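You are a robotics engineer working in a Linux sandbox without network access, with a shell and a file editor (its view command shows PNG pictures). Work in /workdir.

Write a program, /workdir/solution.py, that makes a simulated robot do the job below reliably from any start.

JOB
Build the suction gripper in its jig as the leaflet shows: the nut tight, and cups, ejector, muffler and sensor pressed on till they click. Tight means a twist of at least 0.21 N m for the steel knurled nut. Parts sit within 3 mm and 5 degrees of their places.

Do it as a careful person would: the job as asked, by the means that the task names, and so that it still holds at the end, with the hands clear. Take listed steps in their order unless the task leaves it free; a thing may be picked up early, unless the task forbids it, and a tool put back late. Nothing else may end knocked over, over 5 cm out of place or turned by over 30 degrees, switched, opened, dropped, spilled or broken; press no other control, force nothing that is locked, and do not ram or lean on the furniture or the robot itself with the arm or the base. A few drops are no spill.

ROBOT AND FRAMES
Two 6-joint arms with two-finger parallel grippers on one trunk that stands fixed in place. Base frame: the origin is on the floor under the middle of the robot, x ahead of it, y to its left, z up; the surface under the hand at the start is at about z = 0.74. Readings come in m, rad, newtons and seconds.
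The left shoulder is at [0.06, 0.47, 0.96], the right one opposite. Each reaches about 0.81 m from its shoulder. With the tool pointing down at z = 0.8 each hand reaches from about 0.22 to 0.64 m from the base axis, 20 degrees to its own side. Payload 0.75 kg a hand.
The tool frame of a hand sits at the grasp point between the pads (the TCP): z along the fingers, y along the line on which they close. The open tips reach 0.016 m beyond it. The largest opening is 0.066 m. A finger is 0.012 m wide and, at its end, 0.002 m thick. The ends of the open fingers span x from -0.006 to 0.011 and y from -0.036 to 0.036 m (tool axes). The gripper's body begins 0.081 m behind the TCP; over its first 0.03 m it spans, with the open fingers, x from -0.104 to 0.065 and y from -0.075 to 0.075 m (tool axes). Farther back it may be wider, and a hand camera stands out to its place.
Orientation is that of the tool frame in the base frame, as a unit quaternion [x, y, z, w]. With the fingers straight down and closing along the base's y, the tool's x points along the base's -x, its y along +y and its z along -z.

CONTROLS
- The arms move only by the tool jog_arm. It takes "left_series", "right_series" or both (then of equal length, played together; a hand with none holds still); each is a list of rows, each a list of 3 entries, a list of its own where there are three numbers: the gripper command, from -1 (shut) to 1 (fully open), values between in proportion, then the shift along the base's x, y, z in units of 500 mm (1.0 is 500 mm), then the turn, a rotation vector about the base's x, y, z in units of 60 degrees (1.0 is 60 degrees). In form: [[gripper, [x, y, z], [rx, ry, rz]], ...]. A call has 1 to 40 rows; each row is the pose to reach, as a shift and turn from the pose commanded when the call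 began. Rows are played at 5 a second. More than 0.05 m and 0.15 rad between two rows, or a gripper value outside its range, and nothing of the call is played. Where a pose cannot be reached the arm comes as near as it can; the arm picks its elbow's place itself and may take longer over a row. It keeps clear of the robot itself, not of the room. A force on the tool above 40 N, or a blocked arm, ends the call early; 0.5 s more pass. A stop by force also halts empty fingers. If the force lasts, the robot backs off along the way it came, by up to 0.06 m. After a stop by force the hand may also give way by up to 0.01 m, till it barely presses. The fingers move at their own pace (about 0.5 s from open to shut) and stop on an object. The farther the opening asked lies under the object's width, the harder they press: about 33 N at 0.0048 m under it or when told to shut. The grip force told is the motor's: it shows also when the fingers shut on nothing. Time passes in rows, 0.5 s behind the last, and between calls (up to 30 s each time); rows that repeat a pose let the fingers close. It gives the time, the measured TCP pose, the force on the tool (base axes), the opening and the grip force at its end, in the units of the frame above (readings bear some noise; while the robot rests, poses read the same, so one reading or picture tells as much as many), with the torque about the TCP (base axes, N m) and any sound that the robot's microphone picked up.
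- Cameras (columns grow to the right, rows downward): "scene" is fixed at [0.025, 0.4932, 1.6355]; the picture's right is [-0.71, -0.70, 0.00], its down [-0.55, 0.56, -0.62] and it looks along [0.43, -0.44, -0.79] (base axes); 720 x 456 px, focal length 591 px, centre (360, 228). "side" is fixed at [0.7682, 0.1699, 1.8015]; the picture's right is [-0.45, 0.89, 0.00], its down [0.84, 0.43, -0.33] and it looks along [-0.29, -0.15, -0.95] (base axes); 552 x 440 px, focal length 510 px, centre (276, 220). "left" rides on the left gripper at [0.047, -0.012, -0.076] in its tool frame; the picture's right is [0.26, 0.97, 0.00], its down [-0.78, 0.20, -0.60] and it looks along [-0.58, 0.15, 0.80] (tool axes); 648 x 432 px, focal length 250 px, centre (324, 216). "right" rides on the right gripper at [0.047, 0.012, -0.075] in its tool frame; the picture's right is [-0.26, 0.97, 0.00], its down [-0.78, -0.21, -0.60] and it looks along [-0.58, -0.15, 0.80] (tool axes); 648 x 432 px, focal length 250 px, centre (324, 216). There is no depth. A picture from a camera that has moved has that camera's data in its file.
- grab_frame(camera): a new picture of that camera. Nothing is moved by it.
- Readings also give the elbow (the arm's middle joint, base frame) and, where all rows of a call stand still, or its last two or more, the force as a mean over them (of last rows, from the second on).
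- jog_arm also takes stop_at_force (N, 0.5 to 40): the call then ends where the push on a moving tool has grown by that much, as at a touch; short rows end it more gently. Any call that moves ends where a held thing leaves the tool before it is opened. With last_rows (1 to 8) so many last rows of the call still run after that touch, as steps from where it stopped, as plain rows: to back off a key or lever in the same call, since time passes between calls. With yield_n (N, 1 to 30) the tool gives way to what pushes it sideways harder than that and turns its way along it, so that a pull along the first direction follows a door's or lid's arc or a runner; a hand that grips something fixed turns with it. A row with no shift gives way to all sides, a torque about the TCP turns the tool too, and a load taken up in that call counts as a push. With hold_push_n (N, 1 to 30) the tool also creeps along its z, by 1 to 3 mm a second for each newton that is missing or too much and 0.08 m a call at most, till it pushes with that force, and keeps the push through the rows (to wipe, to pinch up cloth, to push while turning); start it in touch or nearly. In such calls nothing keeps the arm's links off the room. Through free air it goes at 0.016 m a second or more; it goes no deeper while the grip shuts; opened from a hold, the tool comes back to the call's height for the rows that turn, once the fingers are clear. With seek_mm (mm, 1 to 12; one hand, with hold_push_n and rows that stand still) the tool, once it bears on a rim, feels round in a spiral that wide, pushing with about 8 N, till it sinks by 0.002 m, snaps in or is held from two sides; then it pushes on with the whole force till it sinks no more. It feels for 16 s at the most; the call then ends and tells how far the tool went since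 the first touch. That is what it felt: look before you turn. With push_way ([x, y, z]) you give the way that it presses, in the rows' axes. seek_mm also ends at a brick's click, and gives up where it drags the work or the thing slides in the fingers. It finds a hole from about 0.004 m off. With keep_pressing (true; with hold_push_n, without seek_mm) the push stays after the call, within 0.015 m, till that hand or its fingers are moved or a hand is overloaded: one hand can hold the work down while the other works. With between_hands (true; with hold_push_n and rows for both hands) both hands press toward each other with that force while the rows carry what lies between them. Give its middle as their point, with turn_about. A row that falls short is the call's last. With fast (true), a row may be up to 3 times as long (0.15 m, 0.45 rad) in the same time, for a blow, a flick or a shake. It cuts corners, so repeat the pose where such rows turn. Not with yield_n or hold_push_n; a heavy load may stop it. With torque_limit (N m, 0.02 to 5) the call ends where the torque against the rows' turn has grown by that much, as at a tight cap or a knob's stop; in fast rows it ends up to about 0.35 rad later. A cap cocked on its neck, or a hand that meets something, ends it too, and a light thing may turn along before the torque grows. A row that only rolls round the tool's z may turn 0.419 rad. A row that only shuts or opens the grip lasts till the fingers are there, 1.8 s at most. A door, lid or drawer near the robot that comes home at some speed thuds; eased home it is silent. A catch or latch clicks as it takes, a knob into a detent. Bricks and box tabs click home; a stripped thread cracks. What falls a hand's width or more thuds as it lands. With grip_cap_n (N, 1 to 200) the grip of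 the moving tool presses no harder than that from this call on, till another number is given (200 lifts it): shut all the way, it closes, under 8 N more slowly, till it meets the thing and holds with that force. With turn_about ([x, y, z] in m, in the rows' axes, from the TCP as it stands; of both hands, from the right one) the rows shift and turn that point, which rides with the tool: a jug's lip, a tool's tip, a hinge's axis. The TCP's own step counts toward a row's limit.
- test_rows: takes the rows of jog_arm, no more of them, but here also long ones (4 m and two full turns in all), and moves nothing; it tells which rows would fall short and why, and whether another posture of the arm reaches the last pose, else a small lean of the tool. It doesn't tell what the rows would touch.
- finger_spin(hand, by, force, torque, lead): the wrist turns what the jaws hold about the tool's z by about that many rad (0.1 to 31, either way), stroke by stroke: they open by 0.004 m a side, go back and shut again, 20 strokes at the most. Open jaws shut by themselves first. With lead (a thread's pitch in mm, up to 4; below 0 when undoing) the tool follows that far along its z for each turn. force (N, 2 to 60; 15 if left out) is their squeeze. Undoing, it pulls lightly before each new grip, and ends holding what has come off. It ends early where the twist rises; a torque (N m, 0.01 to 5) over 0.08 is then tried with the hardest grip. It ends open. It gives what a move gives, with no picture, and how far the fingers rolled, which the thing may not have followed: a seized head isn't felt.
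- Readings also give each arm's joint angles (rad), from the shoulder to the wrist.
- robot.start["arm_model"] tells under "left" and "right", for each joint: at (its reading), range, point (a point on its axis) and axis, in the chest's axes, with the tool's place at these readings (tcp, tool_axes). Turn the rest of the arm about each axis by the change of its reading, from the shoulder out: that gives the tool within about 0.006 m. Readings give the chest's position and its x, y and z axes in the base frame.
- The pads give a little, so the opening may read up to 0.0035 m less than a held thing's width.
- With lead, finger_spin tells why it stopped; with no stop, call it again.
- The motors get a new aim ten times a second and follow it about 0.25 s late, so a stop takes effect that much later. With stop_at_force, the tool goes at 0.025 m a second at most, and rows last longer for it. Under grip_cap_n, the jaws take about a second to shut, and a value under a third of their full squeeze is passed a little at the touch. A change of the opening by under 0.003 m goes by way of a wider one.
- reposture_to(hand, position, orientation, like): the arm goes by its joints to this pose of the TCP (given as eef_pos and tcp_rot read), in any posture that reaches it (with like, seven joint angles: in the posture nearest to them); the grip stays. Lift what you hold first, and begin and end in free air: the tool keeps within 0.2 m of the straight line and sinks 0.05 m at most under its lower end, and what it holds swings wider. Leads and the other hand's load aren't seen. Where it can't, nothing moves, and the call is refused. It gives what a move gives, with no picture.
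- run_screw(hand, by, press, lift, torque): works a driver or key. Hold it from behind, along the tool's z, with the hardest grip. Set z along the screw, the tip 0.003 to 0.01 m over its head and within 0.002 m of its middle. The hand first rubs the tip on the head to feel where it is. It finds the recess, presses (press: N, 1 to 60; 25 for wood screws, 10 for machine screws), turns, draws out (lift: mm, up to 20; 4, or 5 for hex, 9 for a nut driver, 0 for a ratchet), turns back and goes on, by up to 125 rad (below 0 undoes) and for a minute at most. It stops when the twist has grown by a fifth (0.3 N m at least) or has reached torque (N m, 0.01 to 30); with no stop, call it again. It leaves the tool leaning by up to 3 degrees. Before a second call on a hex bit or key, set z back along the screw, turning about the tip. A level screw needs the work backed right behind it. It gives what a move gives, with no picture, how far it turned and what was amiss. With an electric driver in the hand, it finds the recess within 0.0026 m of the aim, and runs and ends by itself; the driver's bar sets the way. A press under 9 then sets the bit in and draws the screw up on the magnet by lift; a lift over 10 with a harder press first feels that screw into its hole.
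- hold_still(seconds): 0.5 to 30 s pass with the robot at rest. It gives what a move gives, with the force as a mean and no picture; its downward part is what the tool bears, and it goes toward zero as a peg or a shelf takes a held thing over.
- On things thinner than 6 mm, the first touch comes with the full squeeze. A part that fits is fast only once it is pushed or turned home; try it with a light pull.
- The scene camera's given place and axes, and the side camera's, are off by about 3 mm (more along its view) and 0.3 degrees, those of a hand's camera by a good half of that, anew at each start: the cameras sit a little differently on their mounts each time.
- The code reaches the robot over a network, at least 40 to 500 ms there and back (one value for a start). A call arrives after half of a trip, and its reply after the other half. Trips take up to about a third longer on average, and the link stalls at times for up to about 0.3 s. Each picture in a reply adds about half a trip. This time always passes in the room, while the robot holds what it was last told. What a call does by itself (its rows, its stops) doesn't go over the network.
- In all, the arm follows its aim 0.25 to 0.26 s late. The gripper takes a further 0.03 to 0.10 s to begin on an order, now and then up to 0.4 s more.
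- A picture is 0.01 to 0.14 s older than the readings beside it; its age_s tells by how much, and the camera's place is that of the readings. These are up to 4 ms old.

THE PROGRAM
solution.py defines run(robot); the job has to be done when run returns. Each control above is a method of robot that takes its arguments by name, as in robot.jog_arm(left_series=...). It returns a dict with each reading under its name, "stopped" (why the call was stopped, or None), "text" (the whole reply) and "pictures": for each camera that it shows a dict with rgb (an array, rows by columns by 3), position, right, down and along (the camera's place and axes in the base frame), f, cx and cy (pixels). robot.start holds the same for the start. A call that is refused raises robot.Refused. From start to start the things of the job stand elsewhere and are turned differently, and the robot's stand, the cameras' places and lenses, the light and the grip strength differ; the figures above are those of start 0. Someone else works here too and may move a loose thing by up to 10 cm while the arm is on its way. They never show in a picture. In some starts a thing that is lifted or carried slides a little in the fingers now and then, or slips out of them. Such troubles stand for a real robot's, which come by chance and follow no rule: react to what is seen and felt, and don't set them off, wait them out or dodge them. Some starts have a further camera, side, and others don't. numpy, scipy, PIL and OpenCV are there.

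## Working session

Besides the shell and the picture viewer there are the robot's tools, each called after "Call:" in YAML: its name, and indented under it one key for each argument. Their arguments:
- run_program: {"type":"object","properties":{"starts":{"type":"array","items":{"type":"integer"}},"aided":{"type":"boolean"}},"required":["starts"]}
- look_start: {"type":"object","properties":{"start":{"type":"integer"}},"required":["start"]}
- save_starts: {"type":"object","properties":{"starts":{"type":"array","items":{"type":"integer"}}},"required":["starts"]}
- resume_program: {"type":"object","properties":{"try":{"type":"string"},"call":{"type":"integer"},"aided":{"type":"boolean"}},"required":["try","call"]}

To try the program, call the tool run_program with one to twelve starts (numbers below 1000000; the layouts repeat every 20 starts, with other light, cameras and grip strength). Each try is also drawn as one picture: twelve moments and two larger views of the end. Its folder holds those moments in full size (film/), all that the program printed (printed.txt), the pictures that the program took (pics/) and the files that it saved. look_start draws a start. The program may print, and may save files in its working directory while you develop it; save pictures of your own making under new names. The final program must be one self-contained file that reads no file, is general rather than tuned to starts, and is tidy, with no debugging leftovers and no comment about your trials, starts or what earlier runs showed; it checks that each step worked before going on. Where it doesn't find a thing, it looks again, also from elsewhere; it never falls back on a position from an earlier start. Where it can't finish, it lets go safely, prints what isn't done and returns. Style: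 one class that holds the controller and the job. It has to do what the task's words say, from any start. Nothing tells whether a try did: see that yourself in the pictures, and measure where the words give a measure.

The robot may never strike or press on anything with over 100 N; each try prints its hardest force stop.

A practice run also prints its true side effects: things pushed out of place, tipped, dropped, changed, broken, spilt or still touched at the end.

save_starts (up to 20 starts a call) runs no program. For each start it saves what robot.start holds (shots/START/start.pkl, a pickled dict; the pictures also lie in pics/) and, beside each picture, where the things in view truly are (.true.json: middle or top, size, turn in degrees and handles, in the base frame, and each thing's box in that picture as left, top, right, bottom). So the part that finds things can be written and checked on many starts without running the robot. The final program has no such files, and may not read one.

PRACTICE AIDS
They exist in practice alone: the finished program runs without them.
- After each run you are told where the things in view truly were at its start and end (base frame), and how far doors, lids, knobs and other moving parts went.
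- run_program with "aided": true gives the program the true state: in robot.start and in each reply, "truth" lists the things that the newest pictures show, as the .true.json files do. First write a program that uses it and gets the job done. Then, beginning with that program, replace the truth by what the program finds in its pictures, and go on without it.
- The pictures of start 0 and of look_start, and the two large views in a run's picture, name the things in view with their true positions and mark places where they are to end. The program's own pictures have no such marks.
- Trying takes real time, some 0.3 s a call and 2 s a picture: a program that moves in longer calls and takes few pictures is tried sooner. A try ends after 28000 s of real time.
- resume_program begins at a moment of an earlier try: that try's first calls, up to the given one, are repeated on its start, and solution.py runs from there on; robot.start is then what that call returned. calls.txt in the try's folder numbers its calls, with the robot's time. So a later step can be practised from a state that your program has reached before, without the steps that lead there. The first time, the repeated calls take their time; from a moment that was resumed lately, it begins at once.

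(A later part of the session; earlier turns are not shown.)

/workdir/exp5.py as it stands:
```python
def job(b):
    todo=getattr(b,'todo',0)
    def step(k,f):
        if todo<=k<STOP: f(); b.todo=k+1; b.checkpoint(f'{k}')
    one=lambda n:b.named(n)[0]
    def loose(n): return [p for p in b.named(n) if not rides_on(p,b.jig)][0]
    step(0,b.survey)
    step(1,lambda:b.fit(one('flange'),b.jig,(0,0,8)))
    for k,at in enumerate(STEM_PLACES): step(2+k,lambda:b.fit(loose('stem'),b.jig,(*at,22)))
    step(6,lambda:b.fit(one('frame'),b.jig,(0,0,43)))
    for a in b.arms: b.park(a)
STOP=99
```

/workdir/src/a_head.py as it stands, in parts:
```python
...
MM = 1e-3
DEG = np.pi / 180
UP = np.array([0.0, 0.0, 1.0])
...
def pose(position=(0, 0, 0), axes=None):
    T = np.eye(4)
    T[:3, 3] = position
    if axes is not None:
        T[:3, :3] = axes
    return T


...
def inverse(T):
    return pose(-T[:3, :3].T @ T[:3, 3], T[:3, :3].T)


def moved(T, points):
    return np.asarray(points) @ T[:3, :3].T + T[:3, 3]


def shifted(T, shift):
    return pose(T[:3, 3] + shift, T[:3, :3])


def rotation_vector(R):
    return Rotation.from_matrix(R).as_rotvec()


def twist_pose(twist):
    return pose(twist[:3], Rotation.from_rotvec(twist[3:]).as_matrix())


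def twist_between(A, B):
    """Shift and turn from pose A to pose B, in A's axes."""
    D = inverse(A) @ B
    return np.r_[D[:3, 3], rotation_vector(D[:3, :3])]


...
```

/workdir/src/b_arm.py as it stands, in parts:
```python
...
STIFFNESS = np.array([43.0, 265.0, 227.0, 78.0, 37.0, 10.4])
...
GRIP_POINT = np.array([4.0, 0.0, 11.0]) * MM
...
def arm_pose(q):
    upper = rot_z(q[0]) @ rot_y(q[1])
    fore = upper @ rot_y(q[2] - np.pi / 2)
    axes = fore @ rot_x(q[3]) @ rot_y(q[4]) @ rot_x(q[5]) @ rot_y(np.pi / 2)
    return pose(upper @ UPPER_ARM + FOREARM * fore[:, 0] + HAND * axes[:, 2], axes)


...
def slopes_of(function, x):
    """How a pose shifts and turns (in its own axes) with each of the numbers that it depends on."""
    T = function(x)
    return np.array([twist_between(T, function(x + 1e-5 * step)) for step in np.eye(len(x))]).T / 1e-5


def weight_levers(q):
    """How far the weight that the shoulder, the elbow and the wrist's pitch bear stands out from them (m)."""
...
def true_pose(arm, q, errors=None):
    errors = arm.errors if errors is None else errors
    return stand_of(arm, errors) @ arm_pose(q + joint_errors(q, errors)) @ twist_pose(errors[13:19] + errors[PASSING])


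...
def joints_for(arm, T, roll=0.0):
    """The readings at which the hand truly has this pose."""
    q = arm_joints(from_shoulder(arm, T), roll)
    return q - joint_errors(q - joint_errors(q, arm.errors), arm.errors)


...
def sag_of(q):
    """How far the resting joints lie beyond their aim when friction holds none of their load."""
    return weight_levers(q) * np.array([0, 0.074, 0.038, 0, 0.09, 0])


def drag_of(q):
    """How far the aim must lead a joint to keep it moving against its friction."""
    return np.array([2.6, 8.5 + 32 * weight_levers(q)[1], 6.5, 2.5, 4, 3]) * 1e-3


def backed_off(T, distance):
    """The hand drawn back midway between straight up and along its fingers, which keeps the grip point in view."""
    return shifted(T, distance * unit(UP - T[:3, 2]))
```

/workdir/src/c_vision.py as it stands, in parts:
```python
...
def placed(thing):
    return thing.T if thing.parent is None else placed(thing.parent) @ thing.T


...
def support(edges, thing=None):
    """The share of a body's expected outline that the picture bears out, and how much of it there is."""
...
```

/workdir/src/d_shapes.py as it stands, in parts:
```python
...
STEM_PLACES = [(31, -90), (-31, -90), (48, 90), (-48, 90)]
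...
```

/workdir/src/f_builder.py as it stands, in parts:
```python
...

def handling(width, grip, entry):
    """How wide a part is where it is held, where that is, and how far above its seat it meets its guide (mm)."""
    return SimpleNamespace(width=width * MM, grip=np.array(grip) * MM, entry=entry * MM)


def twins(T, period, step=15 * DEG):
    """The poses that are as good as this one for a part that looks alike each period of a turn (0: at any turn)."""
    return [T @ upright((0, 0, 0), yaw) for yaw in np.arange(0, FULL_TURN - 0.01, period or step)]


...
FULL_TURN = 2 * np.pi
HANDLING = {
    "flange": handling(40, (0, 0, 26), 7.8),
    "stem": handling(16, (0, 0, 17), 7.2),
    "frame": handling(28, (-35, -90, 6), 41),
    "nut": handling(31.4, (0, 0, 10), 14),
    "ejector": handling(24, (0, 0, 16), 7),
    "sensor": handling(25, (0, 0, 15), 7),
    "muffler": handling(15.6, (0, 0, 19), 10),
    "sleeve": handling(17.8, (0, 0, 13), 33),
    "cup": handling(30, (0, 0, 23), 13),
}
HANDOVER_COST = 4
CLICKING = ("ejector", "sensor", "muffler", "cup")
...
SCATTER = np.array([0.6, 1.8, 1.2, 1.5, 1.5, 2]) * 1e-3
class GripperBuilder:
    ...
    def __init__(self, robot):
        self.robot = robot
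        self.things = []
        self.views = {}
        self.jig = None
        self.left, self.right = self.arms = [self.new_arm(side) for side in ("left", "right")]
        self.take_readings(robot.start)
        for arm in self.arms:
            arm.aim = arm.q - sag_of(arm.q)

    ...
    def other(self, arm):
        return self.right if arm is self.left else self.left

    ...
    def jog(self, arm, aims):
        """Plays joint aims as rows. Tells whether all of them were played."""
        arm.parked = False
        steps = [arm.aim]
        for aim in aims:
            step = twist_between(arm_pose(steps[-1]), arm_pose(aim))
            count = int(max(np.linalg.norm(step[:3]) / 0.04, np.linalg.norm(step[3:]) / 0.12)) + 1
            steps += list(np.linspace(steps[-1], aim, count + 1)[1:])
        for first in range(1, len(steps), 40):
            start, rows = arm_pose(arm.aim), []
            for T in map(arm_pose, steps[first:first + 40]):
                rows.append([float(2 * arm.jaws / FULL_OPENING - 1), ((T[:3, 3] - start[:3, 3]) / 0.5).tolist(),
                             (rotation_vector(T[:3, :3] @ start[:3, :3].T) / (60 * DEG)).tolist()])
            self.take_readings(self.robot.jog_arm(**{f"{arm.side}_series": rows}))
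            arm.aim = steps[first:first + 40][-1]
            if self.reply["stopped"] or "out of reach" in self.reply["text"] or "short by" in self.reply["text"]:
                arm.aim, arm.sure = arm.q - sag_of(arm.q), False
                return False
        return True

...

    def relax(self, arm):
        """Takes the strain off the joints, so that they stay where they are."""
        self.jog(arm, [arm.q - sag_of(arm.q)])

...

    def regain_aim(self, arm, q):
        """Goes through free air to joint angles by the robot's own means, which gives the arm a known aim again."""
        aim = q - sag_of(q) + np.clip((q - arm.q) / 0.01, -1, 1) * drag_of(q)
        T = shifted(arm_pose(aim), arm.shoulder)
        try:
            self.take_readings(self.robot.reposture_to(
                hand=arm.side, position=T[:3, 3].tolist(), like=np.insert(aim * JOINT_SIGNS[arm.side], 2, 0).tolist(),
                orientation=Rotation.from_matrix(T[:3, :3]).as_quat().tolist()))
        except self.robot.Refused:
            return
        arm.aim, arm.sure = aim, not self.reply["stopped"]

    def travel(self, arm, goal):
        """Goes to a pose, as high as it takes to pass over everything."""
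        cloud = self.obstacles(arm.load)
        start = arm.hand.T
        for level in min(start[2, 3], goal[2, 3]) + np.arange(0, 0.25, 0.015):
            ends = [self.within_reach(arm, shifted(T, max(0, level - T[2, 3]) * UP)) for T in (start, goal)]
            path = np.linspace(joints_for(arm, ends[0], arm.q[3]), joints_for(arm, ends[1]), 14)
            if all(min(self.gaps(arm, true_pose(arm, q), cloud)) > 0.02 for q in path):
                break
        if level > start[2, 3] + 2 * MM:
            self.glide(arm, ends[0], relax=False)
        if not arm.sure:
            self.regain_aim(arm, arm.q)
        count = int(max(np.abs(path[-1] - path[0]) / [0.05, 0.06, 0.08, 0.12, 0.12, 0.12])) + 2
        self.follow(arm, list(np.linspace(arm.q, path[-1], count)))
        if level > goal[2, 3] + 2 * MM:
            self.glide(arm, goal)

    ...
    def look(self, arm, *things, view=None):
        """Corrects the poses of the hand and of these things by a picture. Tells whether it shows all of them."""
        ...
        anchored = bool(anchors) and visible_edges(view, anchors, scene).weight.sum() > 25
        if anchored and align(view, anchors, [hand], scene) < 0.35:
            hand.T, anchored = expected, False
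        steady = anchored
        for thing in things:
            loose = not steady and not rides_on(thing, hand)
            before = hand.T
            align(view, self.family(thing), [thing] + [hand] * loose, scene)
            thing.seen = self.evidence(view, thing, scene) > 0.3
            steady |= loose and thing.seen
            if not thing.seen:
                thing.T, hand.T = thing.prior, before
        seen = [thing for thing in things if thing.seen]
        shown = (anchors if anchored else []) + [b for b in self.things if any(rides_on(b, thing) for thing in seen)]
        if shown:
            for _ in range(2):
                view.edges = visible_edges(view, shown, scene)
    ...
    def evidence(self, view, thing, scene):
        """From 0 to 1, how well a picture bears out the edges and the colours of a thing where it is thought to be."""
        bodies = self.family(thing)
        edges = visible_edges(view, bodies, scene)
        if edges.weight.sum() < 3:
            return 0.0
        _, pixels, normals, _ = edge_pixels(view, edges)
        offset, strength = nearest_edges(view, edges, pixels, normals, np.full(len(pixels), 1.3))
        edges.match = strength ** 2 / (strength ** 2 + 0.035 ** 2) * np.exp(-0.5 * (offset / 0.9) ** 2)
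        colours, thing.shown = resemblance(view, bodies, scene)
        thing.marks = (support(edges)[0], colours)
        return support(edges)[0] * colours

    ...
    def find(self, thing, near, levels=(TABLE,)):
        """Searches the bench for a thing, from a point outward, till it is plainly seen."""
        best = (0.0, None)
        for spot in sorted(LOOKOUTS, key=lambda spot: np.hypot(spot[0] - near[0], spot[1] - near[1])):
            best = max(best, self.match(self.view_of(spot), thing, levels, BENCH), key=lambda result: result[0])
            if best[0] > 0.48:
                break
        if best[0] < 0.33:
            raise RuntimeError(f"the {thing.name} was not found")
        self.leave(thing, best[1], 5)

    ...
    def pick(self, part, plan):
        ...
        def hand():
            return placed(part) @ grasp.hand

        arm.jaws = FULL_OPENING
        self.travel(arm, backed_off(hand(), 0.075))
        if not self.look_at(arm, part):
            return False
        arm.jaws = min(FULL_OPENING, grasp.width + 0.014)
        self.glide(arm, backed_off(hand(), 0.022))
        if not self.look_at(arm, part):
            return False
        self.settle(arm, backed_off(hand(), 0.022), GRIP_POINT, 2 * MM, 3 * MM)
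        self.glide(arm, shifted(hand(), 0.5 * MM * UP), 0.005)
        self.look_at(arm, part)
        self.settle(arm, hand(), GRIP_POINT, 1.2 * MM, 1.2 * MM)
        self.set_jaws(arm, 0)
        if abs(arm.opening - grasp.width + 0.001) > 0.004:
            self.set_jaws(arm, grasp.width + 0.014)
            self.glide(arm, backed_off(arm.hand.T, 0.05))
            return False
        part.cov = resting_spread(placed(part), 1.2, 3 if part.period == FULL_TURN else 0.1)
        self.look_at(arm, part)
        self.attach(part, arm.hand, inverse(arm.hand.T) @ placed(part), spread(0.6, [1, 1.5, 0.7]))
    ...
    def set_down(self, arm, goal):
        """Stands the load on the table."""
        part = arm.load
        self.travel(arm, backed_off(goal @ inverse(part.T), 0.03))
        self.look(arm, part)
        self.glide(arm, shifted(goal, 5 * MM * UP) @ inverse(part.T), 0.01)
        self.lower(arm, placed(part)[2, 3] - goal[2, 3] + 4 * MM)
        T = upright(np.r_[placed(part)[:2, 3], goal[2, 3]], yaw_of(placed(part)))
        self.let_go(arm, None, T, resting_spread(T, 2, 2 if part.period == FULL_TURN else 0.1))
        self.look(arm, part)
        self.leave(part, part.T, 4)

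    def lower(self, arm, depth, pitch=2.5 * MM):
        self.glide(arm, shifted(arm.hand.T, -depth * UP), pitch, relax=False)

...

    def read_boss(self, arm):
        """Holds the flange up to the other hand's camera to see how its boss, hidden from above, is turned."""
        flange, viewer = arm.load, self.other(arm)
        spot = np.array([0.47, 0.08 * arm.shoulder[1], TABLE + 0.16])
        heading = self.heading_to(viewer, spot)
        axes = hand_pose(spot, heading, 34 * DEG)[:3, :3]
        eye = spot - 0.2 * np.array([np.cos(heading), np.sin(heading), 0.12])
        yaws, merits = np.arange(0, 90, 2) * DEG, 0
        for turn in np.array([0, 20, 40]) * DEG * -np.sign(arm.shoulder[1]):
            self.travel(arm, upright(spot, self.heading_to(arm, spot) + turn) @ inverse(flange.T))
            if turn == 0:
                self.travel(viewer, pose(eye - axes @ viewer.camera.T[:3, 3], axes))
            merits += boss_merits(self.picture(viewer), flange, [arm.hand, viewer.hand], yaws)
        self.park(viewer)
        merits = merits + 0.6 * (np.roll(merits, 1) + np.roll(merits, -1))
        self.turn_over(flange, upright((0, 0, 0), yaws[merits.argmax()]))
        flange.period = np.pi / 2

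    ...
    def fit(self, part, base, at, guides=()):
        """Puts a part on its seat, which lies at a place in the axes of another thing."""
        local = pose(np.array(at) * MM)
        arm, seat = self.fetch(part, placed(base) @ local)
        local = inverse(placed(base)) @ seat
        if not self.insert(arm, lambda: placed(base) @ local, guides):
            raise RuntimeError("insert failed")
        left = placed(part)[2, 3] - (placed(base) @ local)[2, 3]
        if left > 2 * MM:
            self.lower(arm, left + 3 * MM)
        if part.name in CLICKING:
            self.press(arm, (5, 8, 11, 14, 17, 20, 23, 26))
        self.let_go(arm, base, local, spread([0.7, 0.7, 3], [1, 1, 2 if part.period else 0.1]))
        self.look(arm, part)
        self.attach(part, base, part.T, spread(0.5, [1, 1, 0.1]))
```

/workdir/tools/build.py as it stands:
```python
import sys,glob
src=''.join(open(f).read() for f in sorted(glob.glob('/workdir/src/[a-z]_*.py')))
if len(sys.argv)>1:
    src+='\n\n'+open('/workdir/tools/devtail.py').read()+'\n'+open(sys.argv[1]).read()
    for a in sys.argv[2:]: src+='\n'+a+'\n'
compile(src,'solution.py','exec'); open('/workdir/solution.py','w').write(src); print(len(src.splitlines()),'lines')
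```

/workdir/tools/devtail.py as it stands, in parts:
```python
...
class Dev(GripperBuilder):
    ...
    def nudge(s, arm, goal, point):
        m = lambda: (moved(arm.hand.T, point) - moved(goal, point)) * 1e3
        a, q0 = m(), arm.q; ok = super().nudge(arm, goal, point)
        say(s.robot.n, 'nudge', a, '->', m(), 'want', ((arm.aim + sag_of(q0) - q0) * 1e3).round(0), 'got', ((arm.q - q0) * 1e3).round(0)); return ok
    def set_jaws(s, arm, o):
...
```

View /workdir/v/a.png

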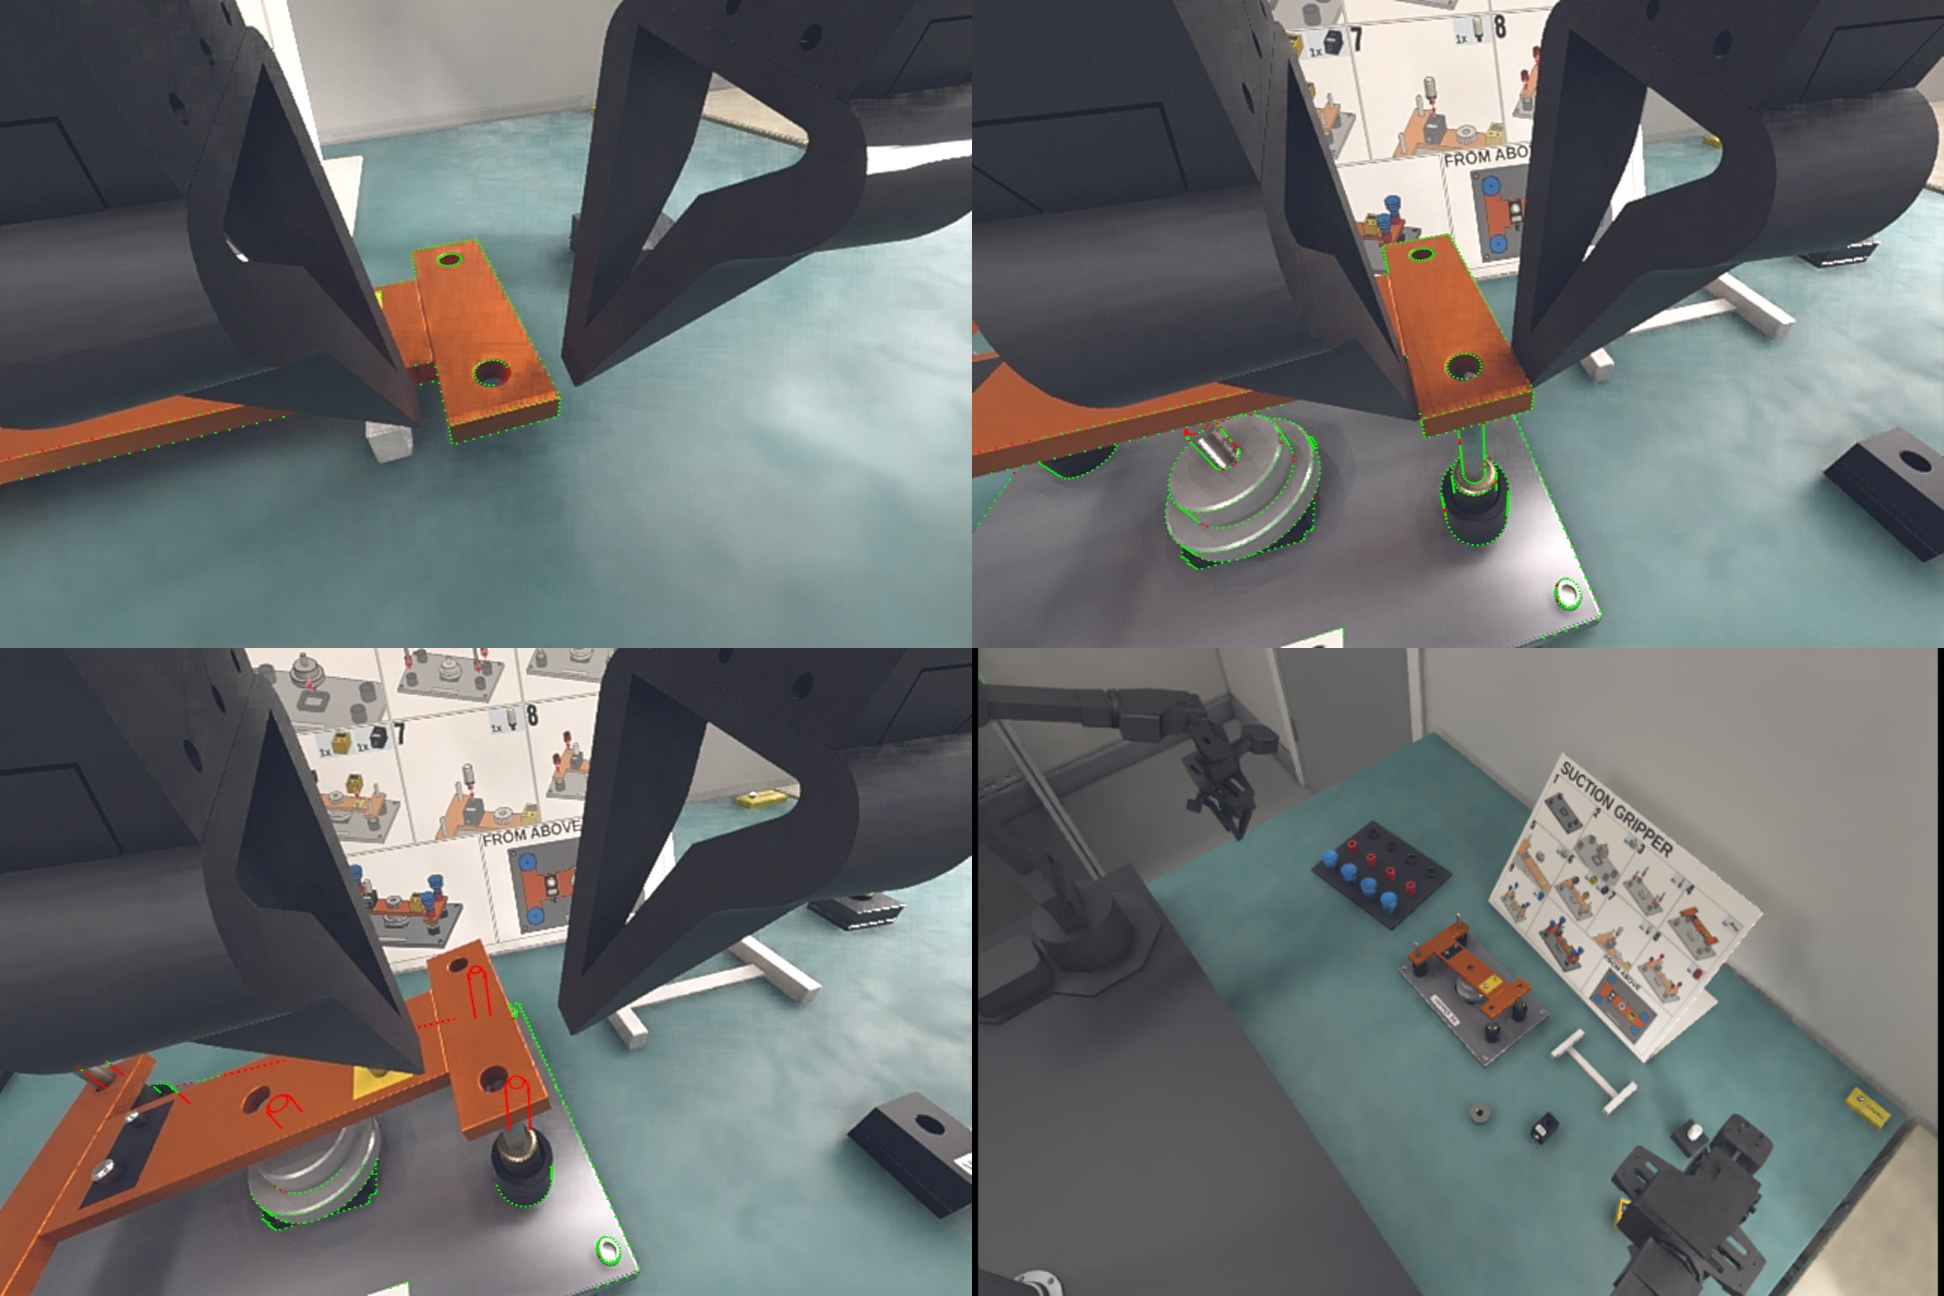

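```bash
cd /workdir && python3 - <<'E'
p='src/f_builder.py'; s=open(p).read()
a=s.index('    def relax(self'); b=s.index('    def regain_aim(')
s=s[:a]+'''    def give(self, arm, q, point):
        """How far the joints yield to each newton that pulls a point of the hand down."""
        return -arm_pose(q)[2, :3] @ slopes_of(lambda q: arm_pose(q) @ pose(point), q)[:3] / STIFFNESS

    def aim_for(self, arm, q, way=0.0):
        """The aim under which the joints rest at q, or come to it while they move one way or the other."""
        sag = sag_of(q)
        if arm.load and HANDLING[arm.load.name].weight:
            sag = sag + HANDLING[arm.load.name].weight * self.give(arm, q, arm.load.T[:3, 3])
        return q - sag + way * drag_of(sag)

    def relax(self, arm):
        """Takes the strain off the joints, so that they stay where they are."""
        self.jog(arm, np.linspace(arm.aim, self.aim_for(arm, arm.q), 3)[1:])

    def glide(self, arm, goal, pitch=0.02, relax=True):
        """Goes straight to a pose."""
        start, path = arm.hand.T, [arm.q]
        turn = rotation_vector(start[:3, :3].T @ goal[:3, :3])
        count = int(max(np.linalg.norm(goal[:3, 3] - start[:3, 3]) / pitch, np.linalg.norm(turn) / 0.1)) + 1
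        for share in np.arange(1, count + 1) / count:
            T = shifted(start @ twist_pose(np.r_[0, 0, 0, share * turn]), share * (goal[:3, 3] - start[:3, 3]))
            path.append(joints_for(arm, T, path[-1][3]))
        return self.follow(arm, path, relax)

    def follow(self, arm, path, relax=True):
        """Goes along a path of joint angles, with each joint's aim leading it by its friction."""
        aims, way, turned_at = [], np.zeros(6), path[0]
        for q, ahead in zip(path, path[1:] + path[-1:]):
            way = np.where(np.abs(ahead - turned_at) > 0.0005, np.sign(ahead - turned_at), way)
            turned_at = np.where(way * (ahead - turned_at) > 0, ahead, turned_at)
            aims.append(self.aim_for(arm, q, way))
        ending = np.linspace(aims[-1], self.aim_for(arm, path[-1]), 3) if relax else aims[-1:]
        return self.jog(arm, [(arm.aim + aims[0]) / 2, *aims, *ending])

    def nudge(self, arm, goal, points):
        """One small correction that brings points of the hand to their places, by the few joints that do it best."""
        def error(q):
            T = true_pose(arm, q)
            shifts = (moved(T, points) - moved(goal, points)) / (np.array([0.5, 0.5, 1.3]) * MM * len(points) ** 0.5)
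            return np.r_[shifts.ravel(), twist_between(goal, T)[3:] / (0.9 * DEG)]

        miss = -error(arm.q)
        J = np.array([error(arm.q + 1e-5 * step) + miss for step in np.eye(6)]).T / 1e-5
        choices = []
        for code in range(1, 64):
            used = np.array([code >> k & 1 for k in range(6)], bool)
            step = np.zeros(6)
            step[used] = np.linalg.solve(J[:, used].T @ J[:, used] + np.eye(used.sum()) / 0.05 ** 2, J[:, used].T @ miss)
            choices.append((np.sum((miss - J @ step) ** 2) + np.sum((J * SCATTER)[:, used] ** 2), step))
        step = min(choices, key=lambda choice: choice[0])[1]
        return self.follow(arm, [arm.q, arm.q + step / 2, arm.q + step])

    def reached(self, arm, goal, points, beside, above):
        offsets = moved(arm.hand.T, points) - moved(goal, points)
        return np.hypot(*offsets.T[:2]).max() < beside and np.abs(offsets[:, 2]).max() < above

    def settle(self, arm, goal, points, beside, above=1.5 * MM):
        for _ in range(5):
            if self.reached(arm, goal, points, beside, above):
                return
            self.nudge(arm, goal, points)

'''+s[b:]
s=s.replace("aim = q - sag_of(q) + np.clip((q - arm.q) / 0.01, -1, 1) * drag_of(q)","aim = self.aim_for(arm, arm.q)")
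s=s.replace('''    def regain_aim(self, arm, q):
        """Goes through free air to joint angles by the robot's own means, which gives the arm a known aim again."""''','''    def regain_aim(self, arm):
        """Orders the arm's pose outright, in free air: rows only count from an aim, and a stop changes that."""''')
s=s.replace("self.regain_aim(arm, arm.q)","self.regain_aim(arm)")
s=s.replace("arm.aim, arm.sure = arm.q - sag_of(arm.q), False","arm.aim, arm.sure = self.aim_for(arm, arm.q), False")
s=s.replace("arm.aim = arm.q - sag_of(arm.q)","arm.aim = self.aim_for(arm, arm.q)")
s=s.replace("backed_off(hand(), 0.022), GRIP_POINT,","backed_off(hand(), 0.022), [GRIP_POINT],").replace("hand(), GRIP_POINT,","hand(), [GRIP_POINT],")
a=s.index('    def lower(self'); b=s.index('    def read_boss(')
s=s[:a]+'''    def lower(self, arm, goal, pitch=2.5 * MM):
        """Brings the load slowly down toward a pose; tells how far above that it has stayed."""
        self.glide(arm, goal @ inverse(arm.load.T), pitch, relax=False)
        return placed(arm.load)[2, 3] - goal[2, 3]

    def thread(self, arm, home, guides, entry):
        """Brings the load over a rim that it meets at some height above its seat, home(). Tells whether it went in."""
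        part = arm.load
        holes = HANDLING[part.name].holes
        slack = 0.8 * MM + 0.004 * np.abs(holes).max()

        def over(height):
            return shifted(home(), (entry + height) * UP)

        for _ in range(6):
            self.glide(arm, over(4 * MM) @ inverse(part.T), 0.005)
            for _ in range(4):
                self.look(arm, *guides, part)
                hover, points = over(3 * MM) @ inverse(part.T), moved(part.T, holes)
                if self.reached(arm, hover, points, slack, 2 * MM):
                    break
                self.settle(arm, hover, points, 0.8 * slack)
            depth = min(entry, 10 * MM)
            if self.lower(arm, over(-depth - 3 * MM)) < 3 * MM + 0.4 * depth:
                return True
        return False

    def insert(self, arm, home, guides=()):
        """Threads the load into its guides and lowers it to its seat. Tells whether it got there."""
        entries = HANDLING[arm.load.name].entries
        self.travel(arm, backed_off(shifted(home(), entries[0] * UP) @ inverse(arm.load.T), 0.04))
        self.look(arm, *guides, arm.load)
        if not all(self.thread(arm, home, guides, entry) for entry in entries):
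            return False
        return entries[-1] <= 10 * MM or self.lower(arm, shifted(home(), -3 * MM * UP)) < 7 * MM

    def press(self, arm, forces):
        """Pushes the load straight down with these forces in turn. Tells whether it clicked."""
        give = self.give(arm, arm.q, arm.load.T[:3, 3])
        way = np.sign(give) * (np.abs(give * STIFFNESS) > 0.25)
        for force in forces:
            aim = self.aim_for(arm, arm.q, way) + force * give
            whole = self.jog(arm, [*np.linspace(arm.aim, aim, 4)[1:], aim])
            if "click" in self.reply["text"]:
                return True
            if not whole:
                break
        return False

'''+s[b:]
s=s.replace('''        self.lower(arm, placed(part)[2, 3] - goal[2, 3] + 4 * MM)
''','''        self.lower(arm, shifted(goal, -3 * MM * UP))
''')
s=s.replace('''        left = placed(part)[2, 3] - (placed(base) @ local)[2, 3]
        if left > 2 * MM:
            self.lower(arm, left + 3 * MM)
''','')
a=s.index('def handling('); b=s.index('def twins(')
s=s[:a]+'''def handling(width, grip, entries, weight=0.0, holes=((0, 0),)):
    """Where a part is held and how wide it is there, the heights above its seat at which it meets a guide (mm), its
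    weight where that counts (N), and the places that have to find their guides."""
    return SimpleNamespace(width=width * MM, grip=np.array(grip) * MM, entries=np.array(entries) * MM, weight=weight,
                           holes=np.array([(x, y, 0) for x, y in holes]) * MM)


'''+s[b:]
a=s.index('HANDLING = {'); b=s.index('HANDOVER_COST =')
s=s[:a]+'''HANDLING = {
    "flange": handling(40, (0, 0, 26), [5.8], 1.3),
    "stem": handling(16, (0, 0, 17), [7.2]),
    "frame": handling(28, (-35, -90, 6), [42, 22], 2.7, STEM_PLACES),
    "nut": handling(31.4, (0, 0, 10), [14], 0.8),
    "ejector": handling(24, (0, 0, 16), [7]),
    "sensor": handling(25, (0, 0, 15), [7]),
    "muffler": handling(15.6, (0, 0, 19), [10]),
    "sleeve": handling(17.8, (0, 0, 13), [34]),
    "cup": handling(30, (0, 0, 23), [13]),
}
'''+s[b:]
s=s.replace("thing.seen = self.evidence(view, thing, scene) > 0.3","thing.seen = self.evidence(view, thing, scene) > 0.33")
s=s.replace("return support(edges)[0] * colours","return support(edges)[0] * colours ** 0.5")
s=s.replace("if best[0] > 0.48:","if best[0] > 0.55:").replace("if best[0] < 0.33:","if best[0] < 0.4:")
open(p,'w').write(s)
p='src/b_arm.py'; s=open(p).read()
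s=s.replace("def drag_of(q):","def drag_of(sag):").replace("8.5 + 32 * weight_levers(q)[1]","8.5 + 430 * sag[1]")
open(p,'w').write(s)
p='tools/devtail.py'; s=open(p).read()
s=s.replace("m = lambda: (moved(arm.hand.T, point) - moved(goal, point)) * 1e3","m = lambda: np.r_[(moved(arm.hand.T, point) - moved(goal, point)).mean(0) * 1e3, (rotation_vector(arm.hand.T[:3, :3] @ goal[:3, :3].T) / DEG)[:3 * (len(point) > 1)]]")
s=s.replace("((arm.aim + sag_of(q0) - q0) * 1e3)","((arm.aim - s.aim_for(arm, q0)) * 1e3)")
open(p,'w').write(s)
E
sed -i 's/(0,0,8))/(0,0,10))/; s/(0,0,43)/(0,0,42)/' exp5.py
python3 tools/build.py exp5.py "RESUME='/workdir/runs/016_start12/cp_206.pkl'"
```

```text
1578 lines
```

Call:
resume_program:
  try: "016_start12"
  call: 206
  aided: true

```text
start 12: the program ran to its end; ended at 766 s after 173 calls; force stops 0; side effects: gripper frame is still touched; picture: runs/017_start12/film.png
truly, at the start (base frame, m): round tool flange middle [0.482, -0.16, 0.767], turned -104.0 degrees; orange gripper frame middle [0.594, -0.211, 0.761], turned -90.0 degrees; steel cup stem middle [0.615, 0.451, 0.779], turned -80.0 degrees; red spring sleeve middle [0.556, 0.441, 0.758], turned -80.0 degrees; steel cup stem middle [0.624, 0.397, 0.779], turned -80.0 degrees; red spring sleeve middle [0.565, 0.387, 0.758], turned -80.0 degrees; steel cup stem middle [0.634, 0.343, 0.779], turned -80.0 degrees; red spring sleeve middle [0.575, 0.333, 0.758], turned -80.0 degrees; steel cup stem middle [0.643, 0.289, 0.779], turned -80.0 degrees; red spring sleeve middle [0.584, 0.278, 0.758], turned -80.0 degrees; blue suction cup middle [0.497, 0.431, 0.764], turned -80.0 degrees; blue suction cup middle [0.506, 0.376, 0.764], turned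 -80.0 degrees; blue suction cup middle [0.516, 0.322, 0.764], turned -80.0 degrees; blue suction cup middle [0.525, 0.268, 0.764], turned -80.0 degrees; steel knurled nut middle [0.402, -0.146, 0.747], turned -114.0 degrees; black vacuum ejector middle [0.459, -0.229, 0.752], turned -87.0 degrees
truly, at the end (base frame, m): round tool flange middle [0.535, 0.03, 0.777], turned -90.0 degrees; orange gripper frame middle [0.539, 0.036, 0.832], turned -90.0 degrees; steel cup stem middle [0.487, 0.12, 0.793], turned -105.0 degrees; red spring sleeve middle [0.556, 0.441, 0.758], turned -80.0 degrees; steel cup stem middle [0.583, 0.12, 0.793], turned -105.0 degrees; red spring sleeve middle [0.566, 0.386, 0.758], turned -80.0 degrees; steel cup stem middle [0.505, -0.059, 0.793], turned -120.0 degrees; red spring sleeve middle [0.575, 0.332, 0.758], turned -80.0 degrees; steel cup stem middle [0.566, -0.06, 0.793], turned -120.0 degrees; red spring sleeve middle [0.585, 0.278, 0.758], turned -80.0 degrees; blue suction cup middle [0.497, 0.43, 0.764], turned -80.0 degrees; blue suction cup middle [0.507, 0.376, 0.764], turned -80.0 degrees; blue suction cup middle [0.516, 0.322, 0.764], turned -80.0 degrees; blue suction cup middle [0.526, 0.268, 0.764], turned -80.0 degrees; steel knurled nut middle [0.402, -0.146, 0.747], turned -114.0 degrees; black vacuum ejector middle [0.459, -0.229, 0.752], turned -87.0 degrees
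da:b.fit(one('frame'),b.jig,(0,0,42)))
                  ~~~~~^^^^^^^^^^^^^^^^^^^^^^^^^^^^^
  File "solution.py", line 1463, in fit
    raise RuntimeError("insert failed")
RuntimeError: insert failed

calls 379
```

```bash
cd /workdir; d=$(ls -d runs/* | tail -1); echo $d; cut -c1-210 $d/log.txt | sed -n '16,80p'
```

```text
runs/017_start12
218 jaws 0.0 -> 27.6 force 31.2
219 look right  hand [ 0.15 -0.15 -0.05 -0.01  0.07  0.  ] sup 0.86
       frame ok [0.86 0.72] v0.2 moved [ 0.15  0.19  0.   -0.01 -0.06  0.05] at [ 571.02 -219.42  753.68] true [ 594. -211.  762.] yaw 0.0 tilt 0 d [22.99  8.42  0.82]
220 glide right by [ 0.  0. 25.] miss [1.55 0.27 0.31] qerr [ 0.  1. -2. -4. -6.  5.] F [2.9, 0.2, -3.7]
221 glide right by [ 0.  0. 60.] miss [0.85 0.35 0.52] qerr [ 1. -1.  1. -2. -6.  9.] F [-0.8, -0.6, -11.0]
222 travel right tcp [486.86 -59.85 886.22] q [ 0.81  0.86  0.82 -0.17  1.28  0.83] miss [1.39 1.79 4.02] t 455.6
223 look right anch hand [-0.34 -0.69  1.15 -0.3   0.07  0.13] sup 0.82
       frame ok [0.85 0.69] v0.2 moved [ 0.18 -0.01 -0.06  0.14 -0.1   0.02] at [528.03  26.92 868.28] true [531.  32. 878.] yaw 0.0 tilt 1 d [3.03 5.23 2.22]
224 glide right by [  2.81  -1.6  -38.24] miss [3.1  0.58 4.41] qerr [ -2.   0. -14.  -1.   4.   4.] F [-13.6, -14.3, -5.2]
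225 look right anch hand [ 0.11 -0.07  0.17 -0.03  0.03  0.  ] sup 0.81
       frame ok [0.84 0.71] v0.2 moved [ 0.14 -0.   -0.1   0.1  -0.14  0.08] at [534.33  25.66 833.11] true [537.  31. 843.] yaw 0.0 tilt 0 d [2.72 5.41 2.39]
226 nudge [ 3.53  0.74  6.11  0.47 -0.44 -0.34] -> [ 2.84  2.41  5.73  0.81 -0.42  0.19] want [-0.  0. 16.  6. -6. -7.] got [ -1.  -0.   3.   6.  -9. -10.]
227 nudge [ 2.84  2.41  5.73  0.81 -0.42  0.19] -> [1.17 0.84 1.48 0.74 0.05 0.06] want [-0.  0. 14. -0.  0. -0.] got [-1. -1. 14.  4. -6.  1.]
228 nudge [1.17 0.84 1.48 0.74 0.05 0.06] -> [ 0.59  0.41 -1.12  0.61  0.06  0.16] want [-0.  0.  5. -0.  0. -0.] got [ 0.  0.  7. -2. -6. -0.]
229 nudge [ 0.59  0.41 -1.12  0.61  0.06  0.16] -> [ 1.86  0.67  0.74  0.86 -0.07 -0.04] want [ 0.  0. -6.  2. 11. -0.] got [-1. -1. -3.  1. -0.  2.]
230 nudge [ 1.86  0.67  0.74  0.86 -0.07 -0.04] -> [ 1.49  1.16  1.99  0.51 -0.16 -0.08] want [ 3.  0.  0. -6.  9.  0.] got [ 3.  2. -9. -6. 11.  3.]
231 look right anch hand [ 0.28  0.16  0.02 -0.04  0.03 -0.01] sup 0.82
       frame ok [0.85 0.75] v0.2 moved [ 0.05  0.02 -0.13  0.09 -0.07  0.12] at [531.64  26.57 828.98] true [535.  32. 839.] yaw 0.0 tilt 0 d [3.37 5.51 2.52]
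232 nudge [ 0.84  1.66  1.98  0.65 -0.05  0.13] -> [ 2.14  2.35  6.69  0.73 -0.32  0.12] want [-0.  0.  0. -3.  9. -0.] got [  0.  -1. -12.  -2.   8.  -1.]
233 nudge [ 2.14  2.35  6.69  0.73 -0.32  0.12] -> [ 2.36  2.4   5.03  0.89 -0.33 -0.21] want [-0.  0. 17. -0. -5.  4.] got [ 0.  0.  6.  0. -7.  7.]
234 nudge [ 2.36  2.4   5.03  0.89 -0.33 -0.21] -> [ 1.99  1.56  4.63  0.63 -0.31 -0.01] want [ 0.  0. 12. -3.  0. -4.] got [-0. -1.  2. -2.  2. -4.]
235 nudge [ 1.99  1.56  4.63  0.63 -0.31 -0.01] -> [ 0.86  1.3   3.23  0.54  0.05 -0.03] want [-0.  0. 10. -0.  0. -0.] got [-0.  2. -1.  3.  5. -1.]
236 nudge [ 0.86  1.3   3.23  0.54  0.05 -0.03] -> [ 2.21  0.67  5.3   0.66 -0.07 -0.13] want [ 0.  0.  6. -2.  0. -0.] got [-2. -2. -2.  0.  1. -1.]
237 look right anch hand [-0.27  0.04 -0.16  0.   -0.03  0.01] sup 0.81
       frame ok [0.82 0.74] v0.2 moved [-0.01  0.04 -0.18  0.06  0.    0.15] at [532.94  26.14 832.39] true [536.  32. 842.] yaw 0.0 tilt 0 d [3.06 5.95 2.11]
238 nudge [ 2.14  1.22  5.39  0.67  0.   -0.04] -> [ 1.7   2.05  1.98  0.96 -0.06  0.17] want [-0.  0. 15.  0. -8. -0.] got [ -0.   0.  13.   3. -18.  -1.]
239 nudge [ 1.7   2.05  1.98  0.96 -0.06  0.17] -> [ 2.37  2.03  4.1   0.97 -0.06  0.05] want [-0.  0.  0. -0. 13. -0.] got [-0.  0. -8.  0.  7.  0.]
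240 nudge [ 2.37  2.03  4.1   0.97 -0.06  0.05] -> [1.03 2.1  2.54 0.97 0.17 0.17] want [-0.  0. 11. -0.  0. -0.] got [ 0. -1.  5.  3. -2. -2.]
241 nudge [1.03 2.1  2.54 0.97 0.17 0.17] -> [ 1.42  1.01  3.62  0.41 -0.13 -0.14] want [  4.   0.   5. -15.   6.   9.] got [  3.  -1.  -3. -12.   8.  10.]
242 nudge [ 1.42  1.01  3.62  0.41 -0.13 -0.14] -> [ 2.13  1.62  3.2   0.61 -0.39  0.01] want [ 0.  0. 10.  0. -5. -0.] got [ -0.  -0.   4.  -1. -10.  -1.]
243 look right anch hand [-0.02 -0.03  0.12  0.01  0.01 -0.  ] sup 0.80
       frame ok [0.84 0.74] v0.2 moved [-0.01  0.03 -0.29  0.01  0.08  0.14] at [532.77  27.01 829.93] true [536.  32. 840.] yaw 0.0 tilt 0 d [3.27 5.07 2.57]
244 nudge [ 1.97  2.1   2.93  0.63 -0.27  0.03] -> [0.88 1.88 1.33 0.57 0.06 0.01] want [-0.  0.  5. -0.  8. -0.] got [-0.  1.  1.  3.  3. -1.]
245 nudge [0.88 1.88 1.33 0.57 0.06 0.01] -> [ 2.43  1.37  3.52  0.46 -0.3  -0.24] want [-0.  0.  0. -3.  9. -0.] got [ 0. -1. -4. -6.  3.  6.]
246 nudge [ 2.43  1.37  3.52  0.46 -0.3  -0.24] -> [ 1.36  0.19  1.05  0.34 -0.17 -0.14] want [-0.  0.  9.  0.  0. -6.] got [-1. -3. 13. -0. -7. -1.]
247 nudge [ 1.36  0.19  1.05  0.34 -0.17 -0.14] -> [ 2.24  1.75  3.85  0.67 -0.31 -0.09] want [-0.  0.  0.  3.  5. -4.] got [-0.  1. -8.  3.  2. -2.]
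248 nudge [ 2.24  1.75  3.85  0.67 -0.31 -0.09] -> [ 1.32  0.75 -0.17  0.33 -0.17 -0.02] want [-0.  0. 10.  0.  0. -2.] got [ 1.  3.  6. -3. -3.  0.]
249 glide right by [ -1.23  -0.67 -15.21] miss [2.88 3.38 6.2 ] qerr [  1.  -8.  -2.  -0. -14.  14.] F [-0.8, -1.6, 4.9]
250 glide right by [-2.88 -3.38 10.8 ] miss [1.79 1.51 0.61] qerr [ -0.   5. -10.   1.  -2.   0.] F [5.1, 4.9, -3.8]
251 look right anch hand [ 0.2  -0.19  0.03 -0.02  0.01 -0.01] sup 0.81
       frame ok [0.85 0.7 ] v0.2 moved [-0.04  0.08 -0.07  0.52  0.88  0.2 ] at [532.69  26.77 829.41] true [536.  32. 840.] yaw 0.0 tilt 1 d [3.25 5.35 3.09]
252 nudge [1.89 1.86 2.41 0.96 0.43 0.06] -> [ 2.55  1.6   4.43  0.43 -0.17 -0.23] want [  5.   0.   0. -15.  14.   7.] got [  5.  -2.  -3. -16.   5.  13.]
253 nudge [ 2.55  1.6   4.43  0.43 -0.17 -0.23] -> [ 1.67  1.36  3.14  0.29 -0.04 -0.02] want [-0.  0. 10.  0.  0. -5.] got [ 0.  0.  3.  0. -1. -4.]
254 nudge [ 1.67  1.36  3.14  0.29 -0.04 -0.02] -> [ 1.7   2.2   5.02  0.41 -0.05 -0.01] want [ 0.  0.  8. -0.  0. -0.] got [ 0. -0. -6.  2.  4. -1.]
255 nudge [ 1.7   2.2   5.02  0.41 -0.05 -0.01] -> [ 2.48  2.9   5.82  0.61 -0.19  0.14] want [ 0.  0. 11. -3.  0. -0.] got [-1.  1. -2.  1. -3. -3.]
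256 nudge [ 2.48  2.9   5.82  0.61 -0.19  0.14] -> [ 1.61  2.22  3.26  0.5  -0.06  0.12] want [ 0.  0. 14. -3.  0. -0.] got [ 0. -0.  8. -0. -5.  1.]
257 look right anch hand [-0.08 -0.09 -0.02 -0.01  0.    0.02] sup 0.81
       frame ok [0.85 0.7 ] v0.2 moved [-0.05  0.08 -0.17  0.47  0.97  0.2 ] at [532.3   27.49 829.97] true [535.  33. 840.] yaw 0.0 tilt 0 d [2.7  5.58 2.53]
258 nudge [1.5  2.57 2.97 0.52 0.02 0.17] -> [ 1.61  1.46  3.23  0.28  0.16 -0.04] want [ 0.  0.  5. -4.  8. -0.] got [-0.  1. -5. -2.  9.  2.]
259 nudge [ 1.61  1.46  3.23  0.28  0.16 -0.04] -> [ 1.77  1.88  6.33  0.4   0.27 -0.02] want [ 0.  0.  8. -0.  0. -0.] got [-1. -1. -9.  4.  9. -4.]
260 nudge [ 1.77  1.88  6.33  0.4   0.27 -0.02] -> [ 2.02  2.45  3.47  0.59 -0.09  0.12] want [  0.   0.  18.  -3. -10.  -0.] got [  1.  -1.  15.  -3. -21.   3.]
261 nudge [ 2.02  2.45  3.47  0.59 -0.09  0.12] -> [0.07 0.5  1.32 0.17 0.51 0.06] want [ 0.  0.  5. -0.  9. -0.] got [-1.  0.  2.  2. 11. -2.]
262 nudge [0.07 0.5  1.32 0.17 0.51 0.06] -> [1.85 1.46 3.95 0.37 0.04 0.09] want [ 0.  0.  2. -2.  0.  0.] got [ 0. -1. -4. -3. -3.  1.]
263 look right anch hand [-0.08  0.21 -0.02 -0.01 -0.01  0.01] sup 0.81
       frame ok [0.83 0.7 ] v0.2 moved [-0.12  0.1  -0.21  0.46  1.    0.24] at [532.53  26.87 830.95] true [536.  32. 841.] yaw 0.0 tilt 0 d [3.46 5.19 2.55]
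264 nudge [1.73 1.95 3.95 0.42 0.06 0.14] -> [ 1.98  1.7   2.42  0.52  0.17 -0.09] want [ 0.  0. 10. -0.  0.  3.] got [-1.  2.  2.  2. -3.  4.]
265 nudge [ 1.98  1.7   2.42  0.52  0.17 -0.09] -> [2.21 2.31 4.75 0.48 0.06 0.13] want [-0.  0.  0.  0. 12. -5.] got [ 0. -0. -7. -1.  6. -5.]
266 nudge [2.21 2.31 4.75 0.48 0.06 0.13] -> [ 2.12  2.53  4.6   0.63  0.16 -0.08] want [-0.  0. 12. -0.  0.  2.] got [ 0.  0.  0.  3. -0.  3.]
267 nudge [ 2.12  2.53  4.6   0.63  0.16 -0.08] -> [1.91 1.87 4.2  0.51 0.17 0.02] want [-0.  0. 12. -3.  0. -0.] got [-0. -1.  3. -1. -1. -2.]
268 nudge [1.91 1.87 4.2  0.51 0.17 0.02] -> [1.06 1.8  2.43 0.51 0.4  0.13] want [ 0.  0. 10. -0.  0. -0.] got [-1.  1.  3.  3. -1. -3.]
269 look right anch hand [-0.03 -0.04  0.02  0.01 -0.   -0.02] sup 0.80
       frame ok [0.84 0.7 ] v0.2 moved [-0.14  0.1  -0.32  0.4   1.07  0.22] at [532.24  26.38 829.16] true [535.  32. 839.] yaw 0.0 tilt 1 d [2.71 5.68 2.34]
270 nudge [1.44 1.46 2.16 0.43 0.32 0.04] -> [ 1.98  1.39  2.53  0.47  0.35 -0.21] want [-0.  0.  4. -0.  5. -0.] got [-0.  1. -4.  0.  3.  4.]
271 nudge [ 1.98  1.39  2.53  0.47  0.35 -0.21] -> [1.86 1.48 2.73 0.55 0.24 0.03] want [-0.  0.  8.  0.  0. -4.] got [-1. -3.  6.  0. -6. -4.]
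272 nudge [1.86 1.48 2.73 0.55 0.24 0.03] -> [1.24 2.55 3.08 0.65 0.23 0.16] want [ 0.  0.  8. -0.  0. -0.] got [ 1. -0. -0.  1. -1. -1.]
```

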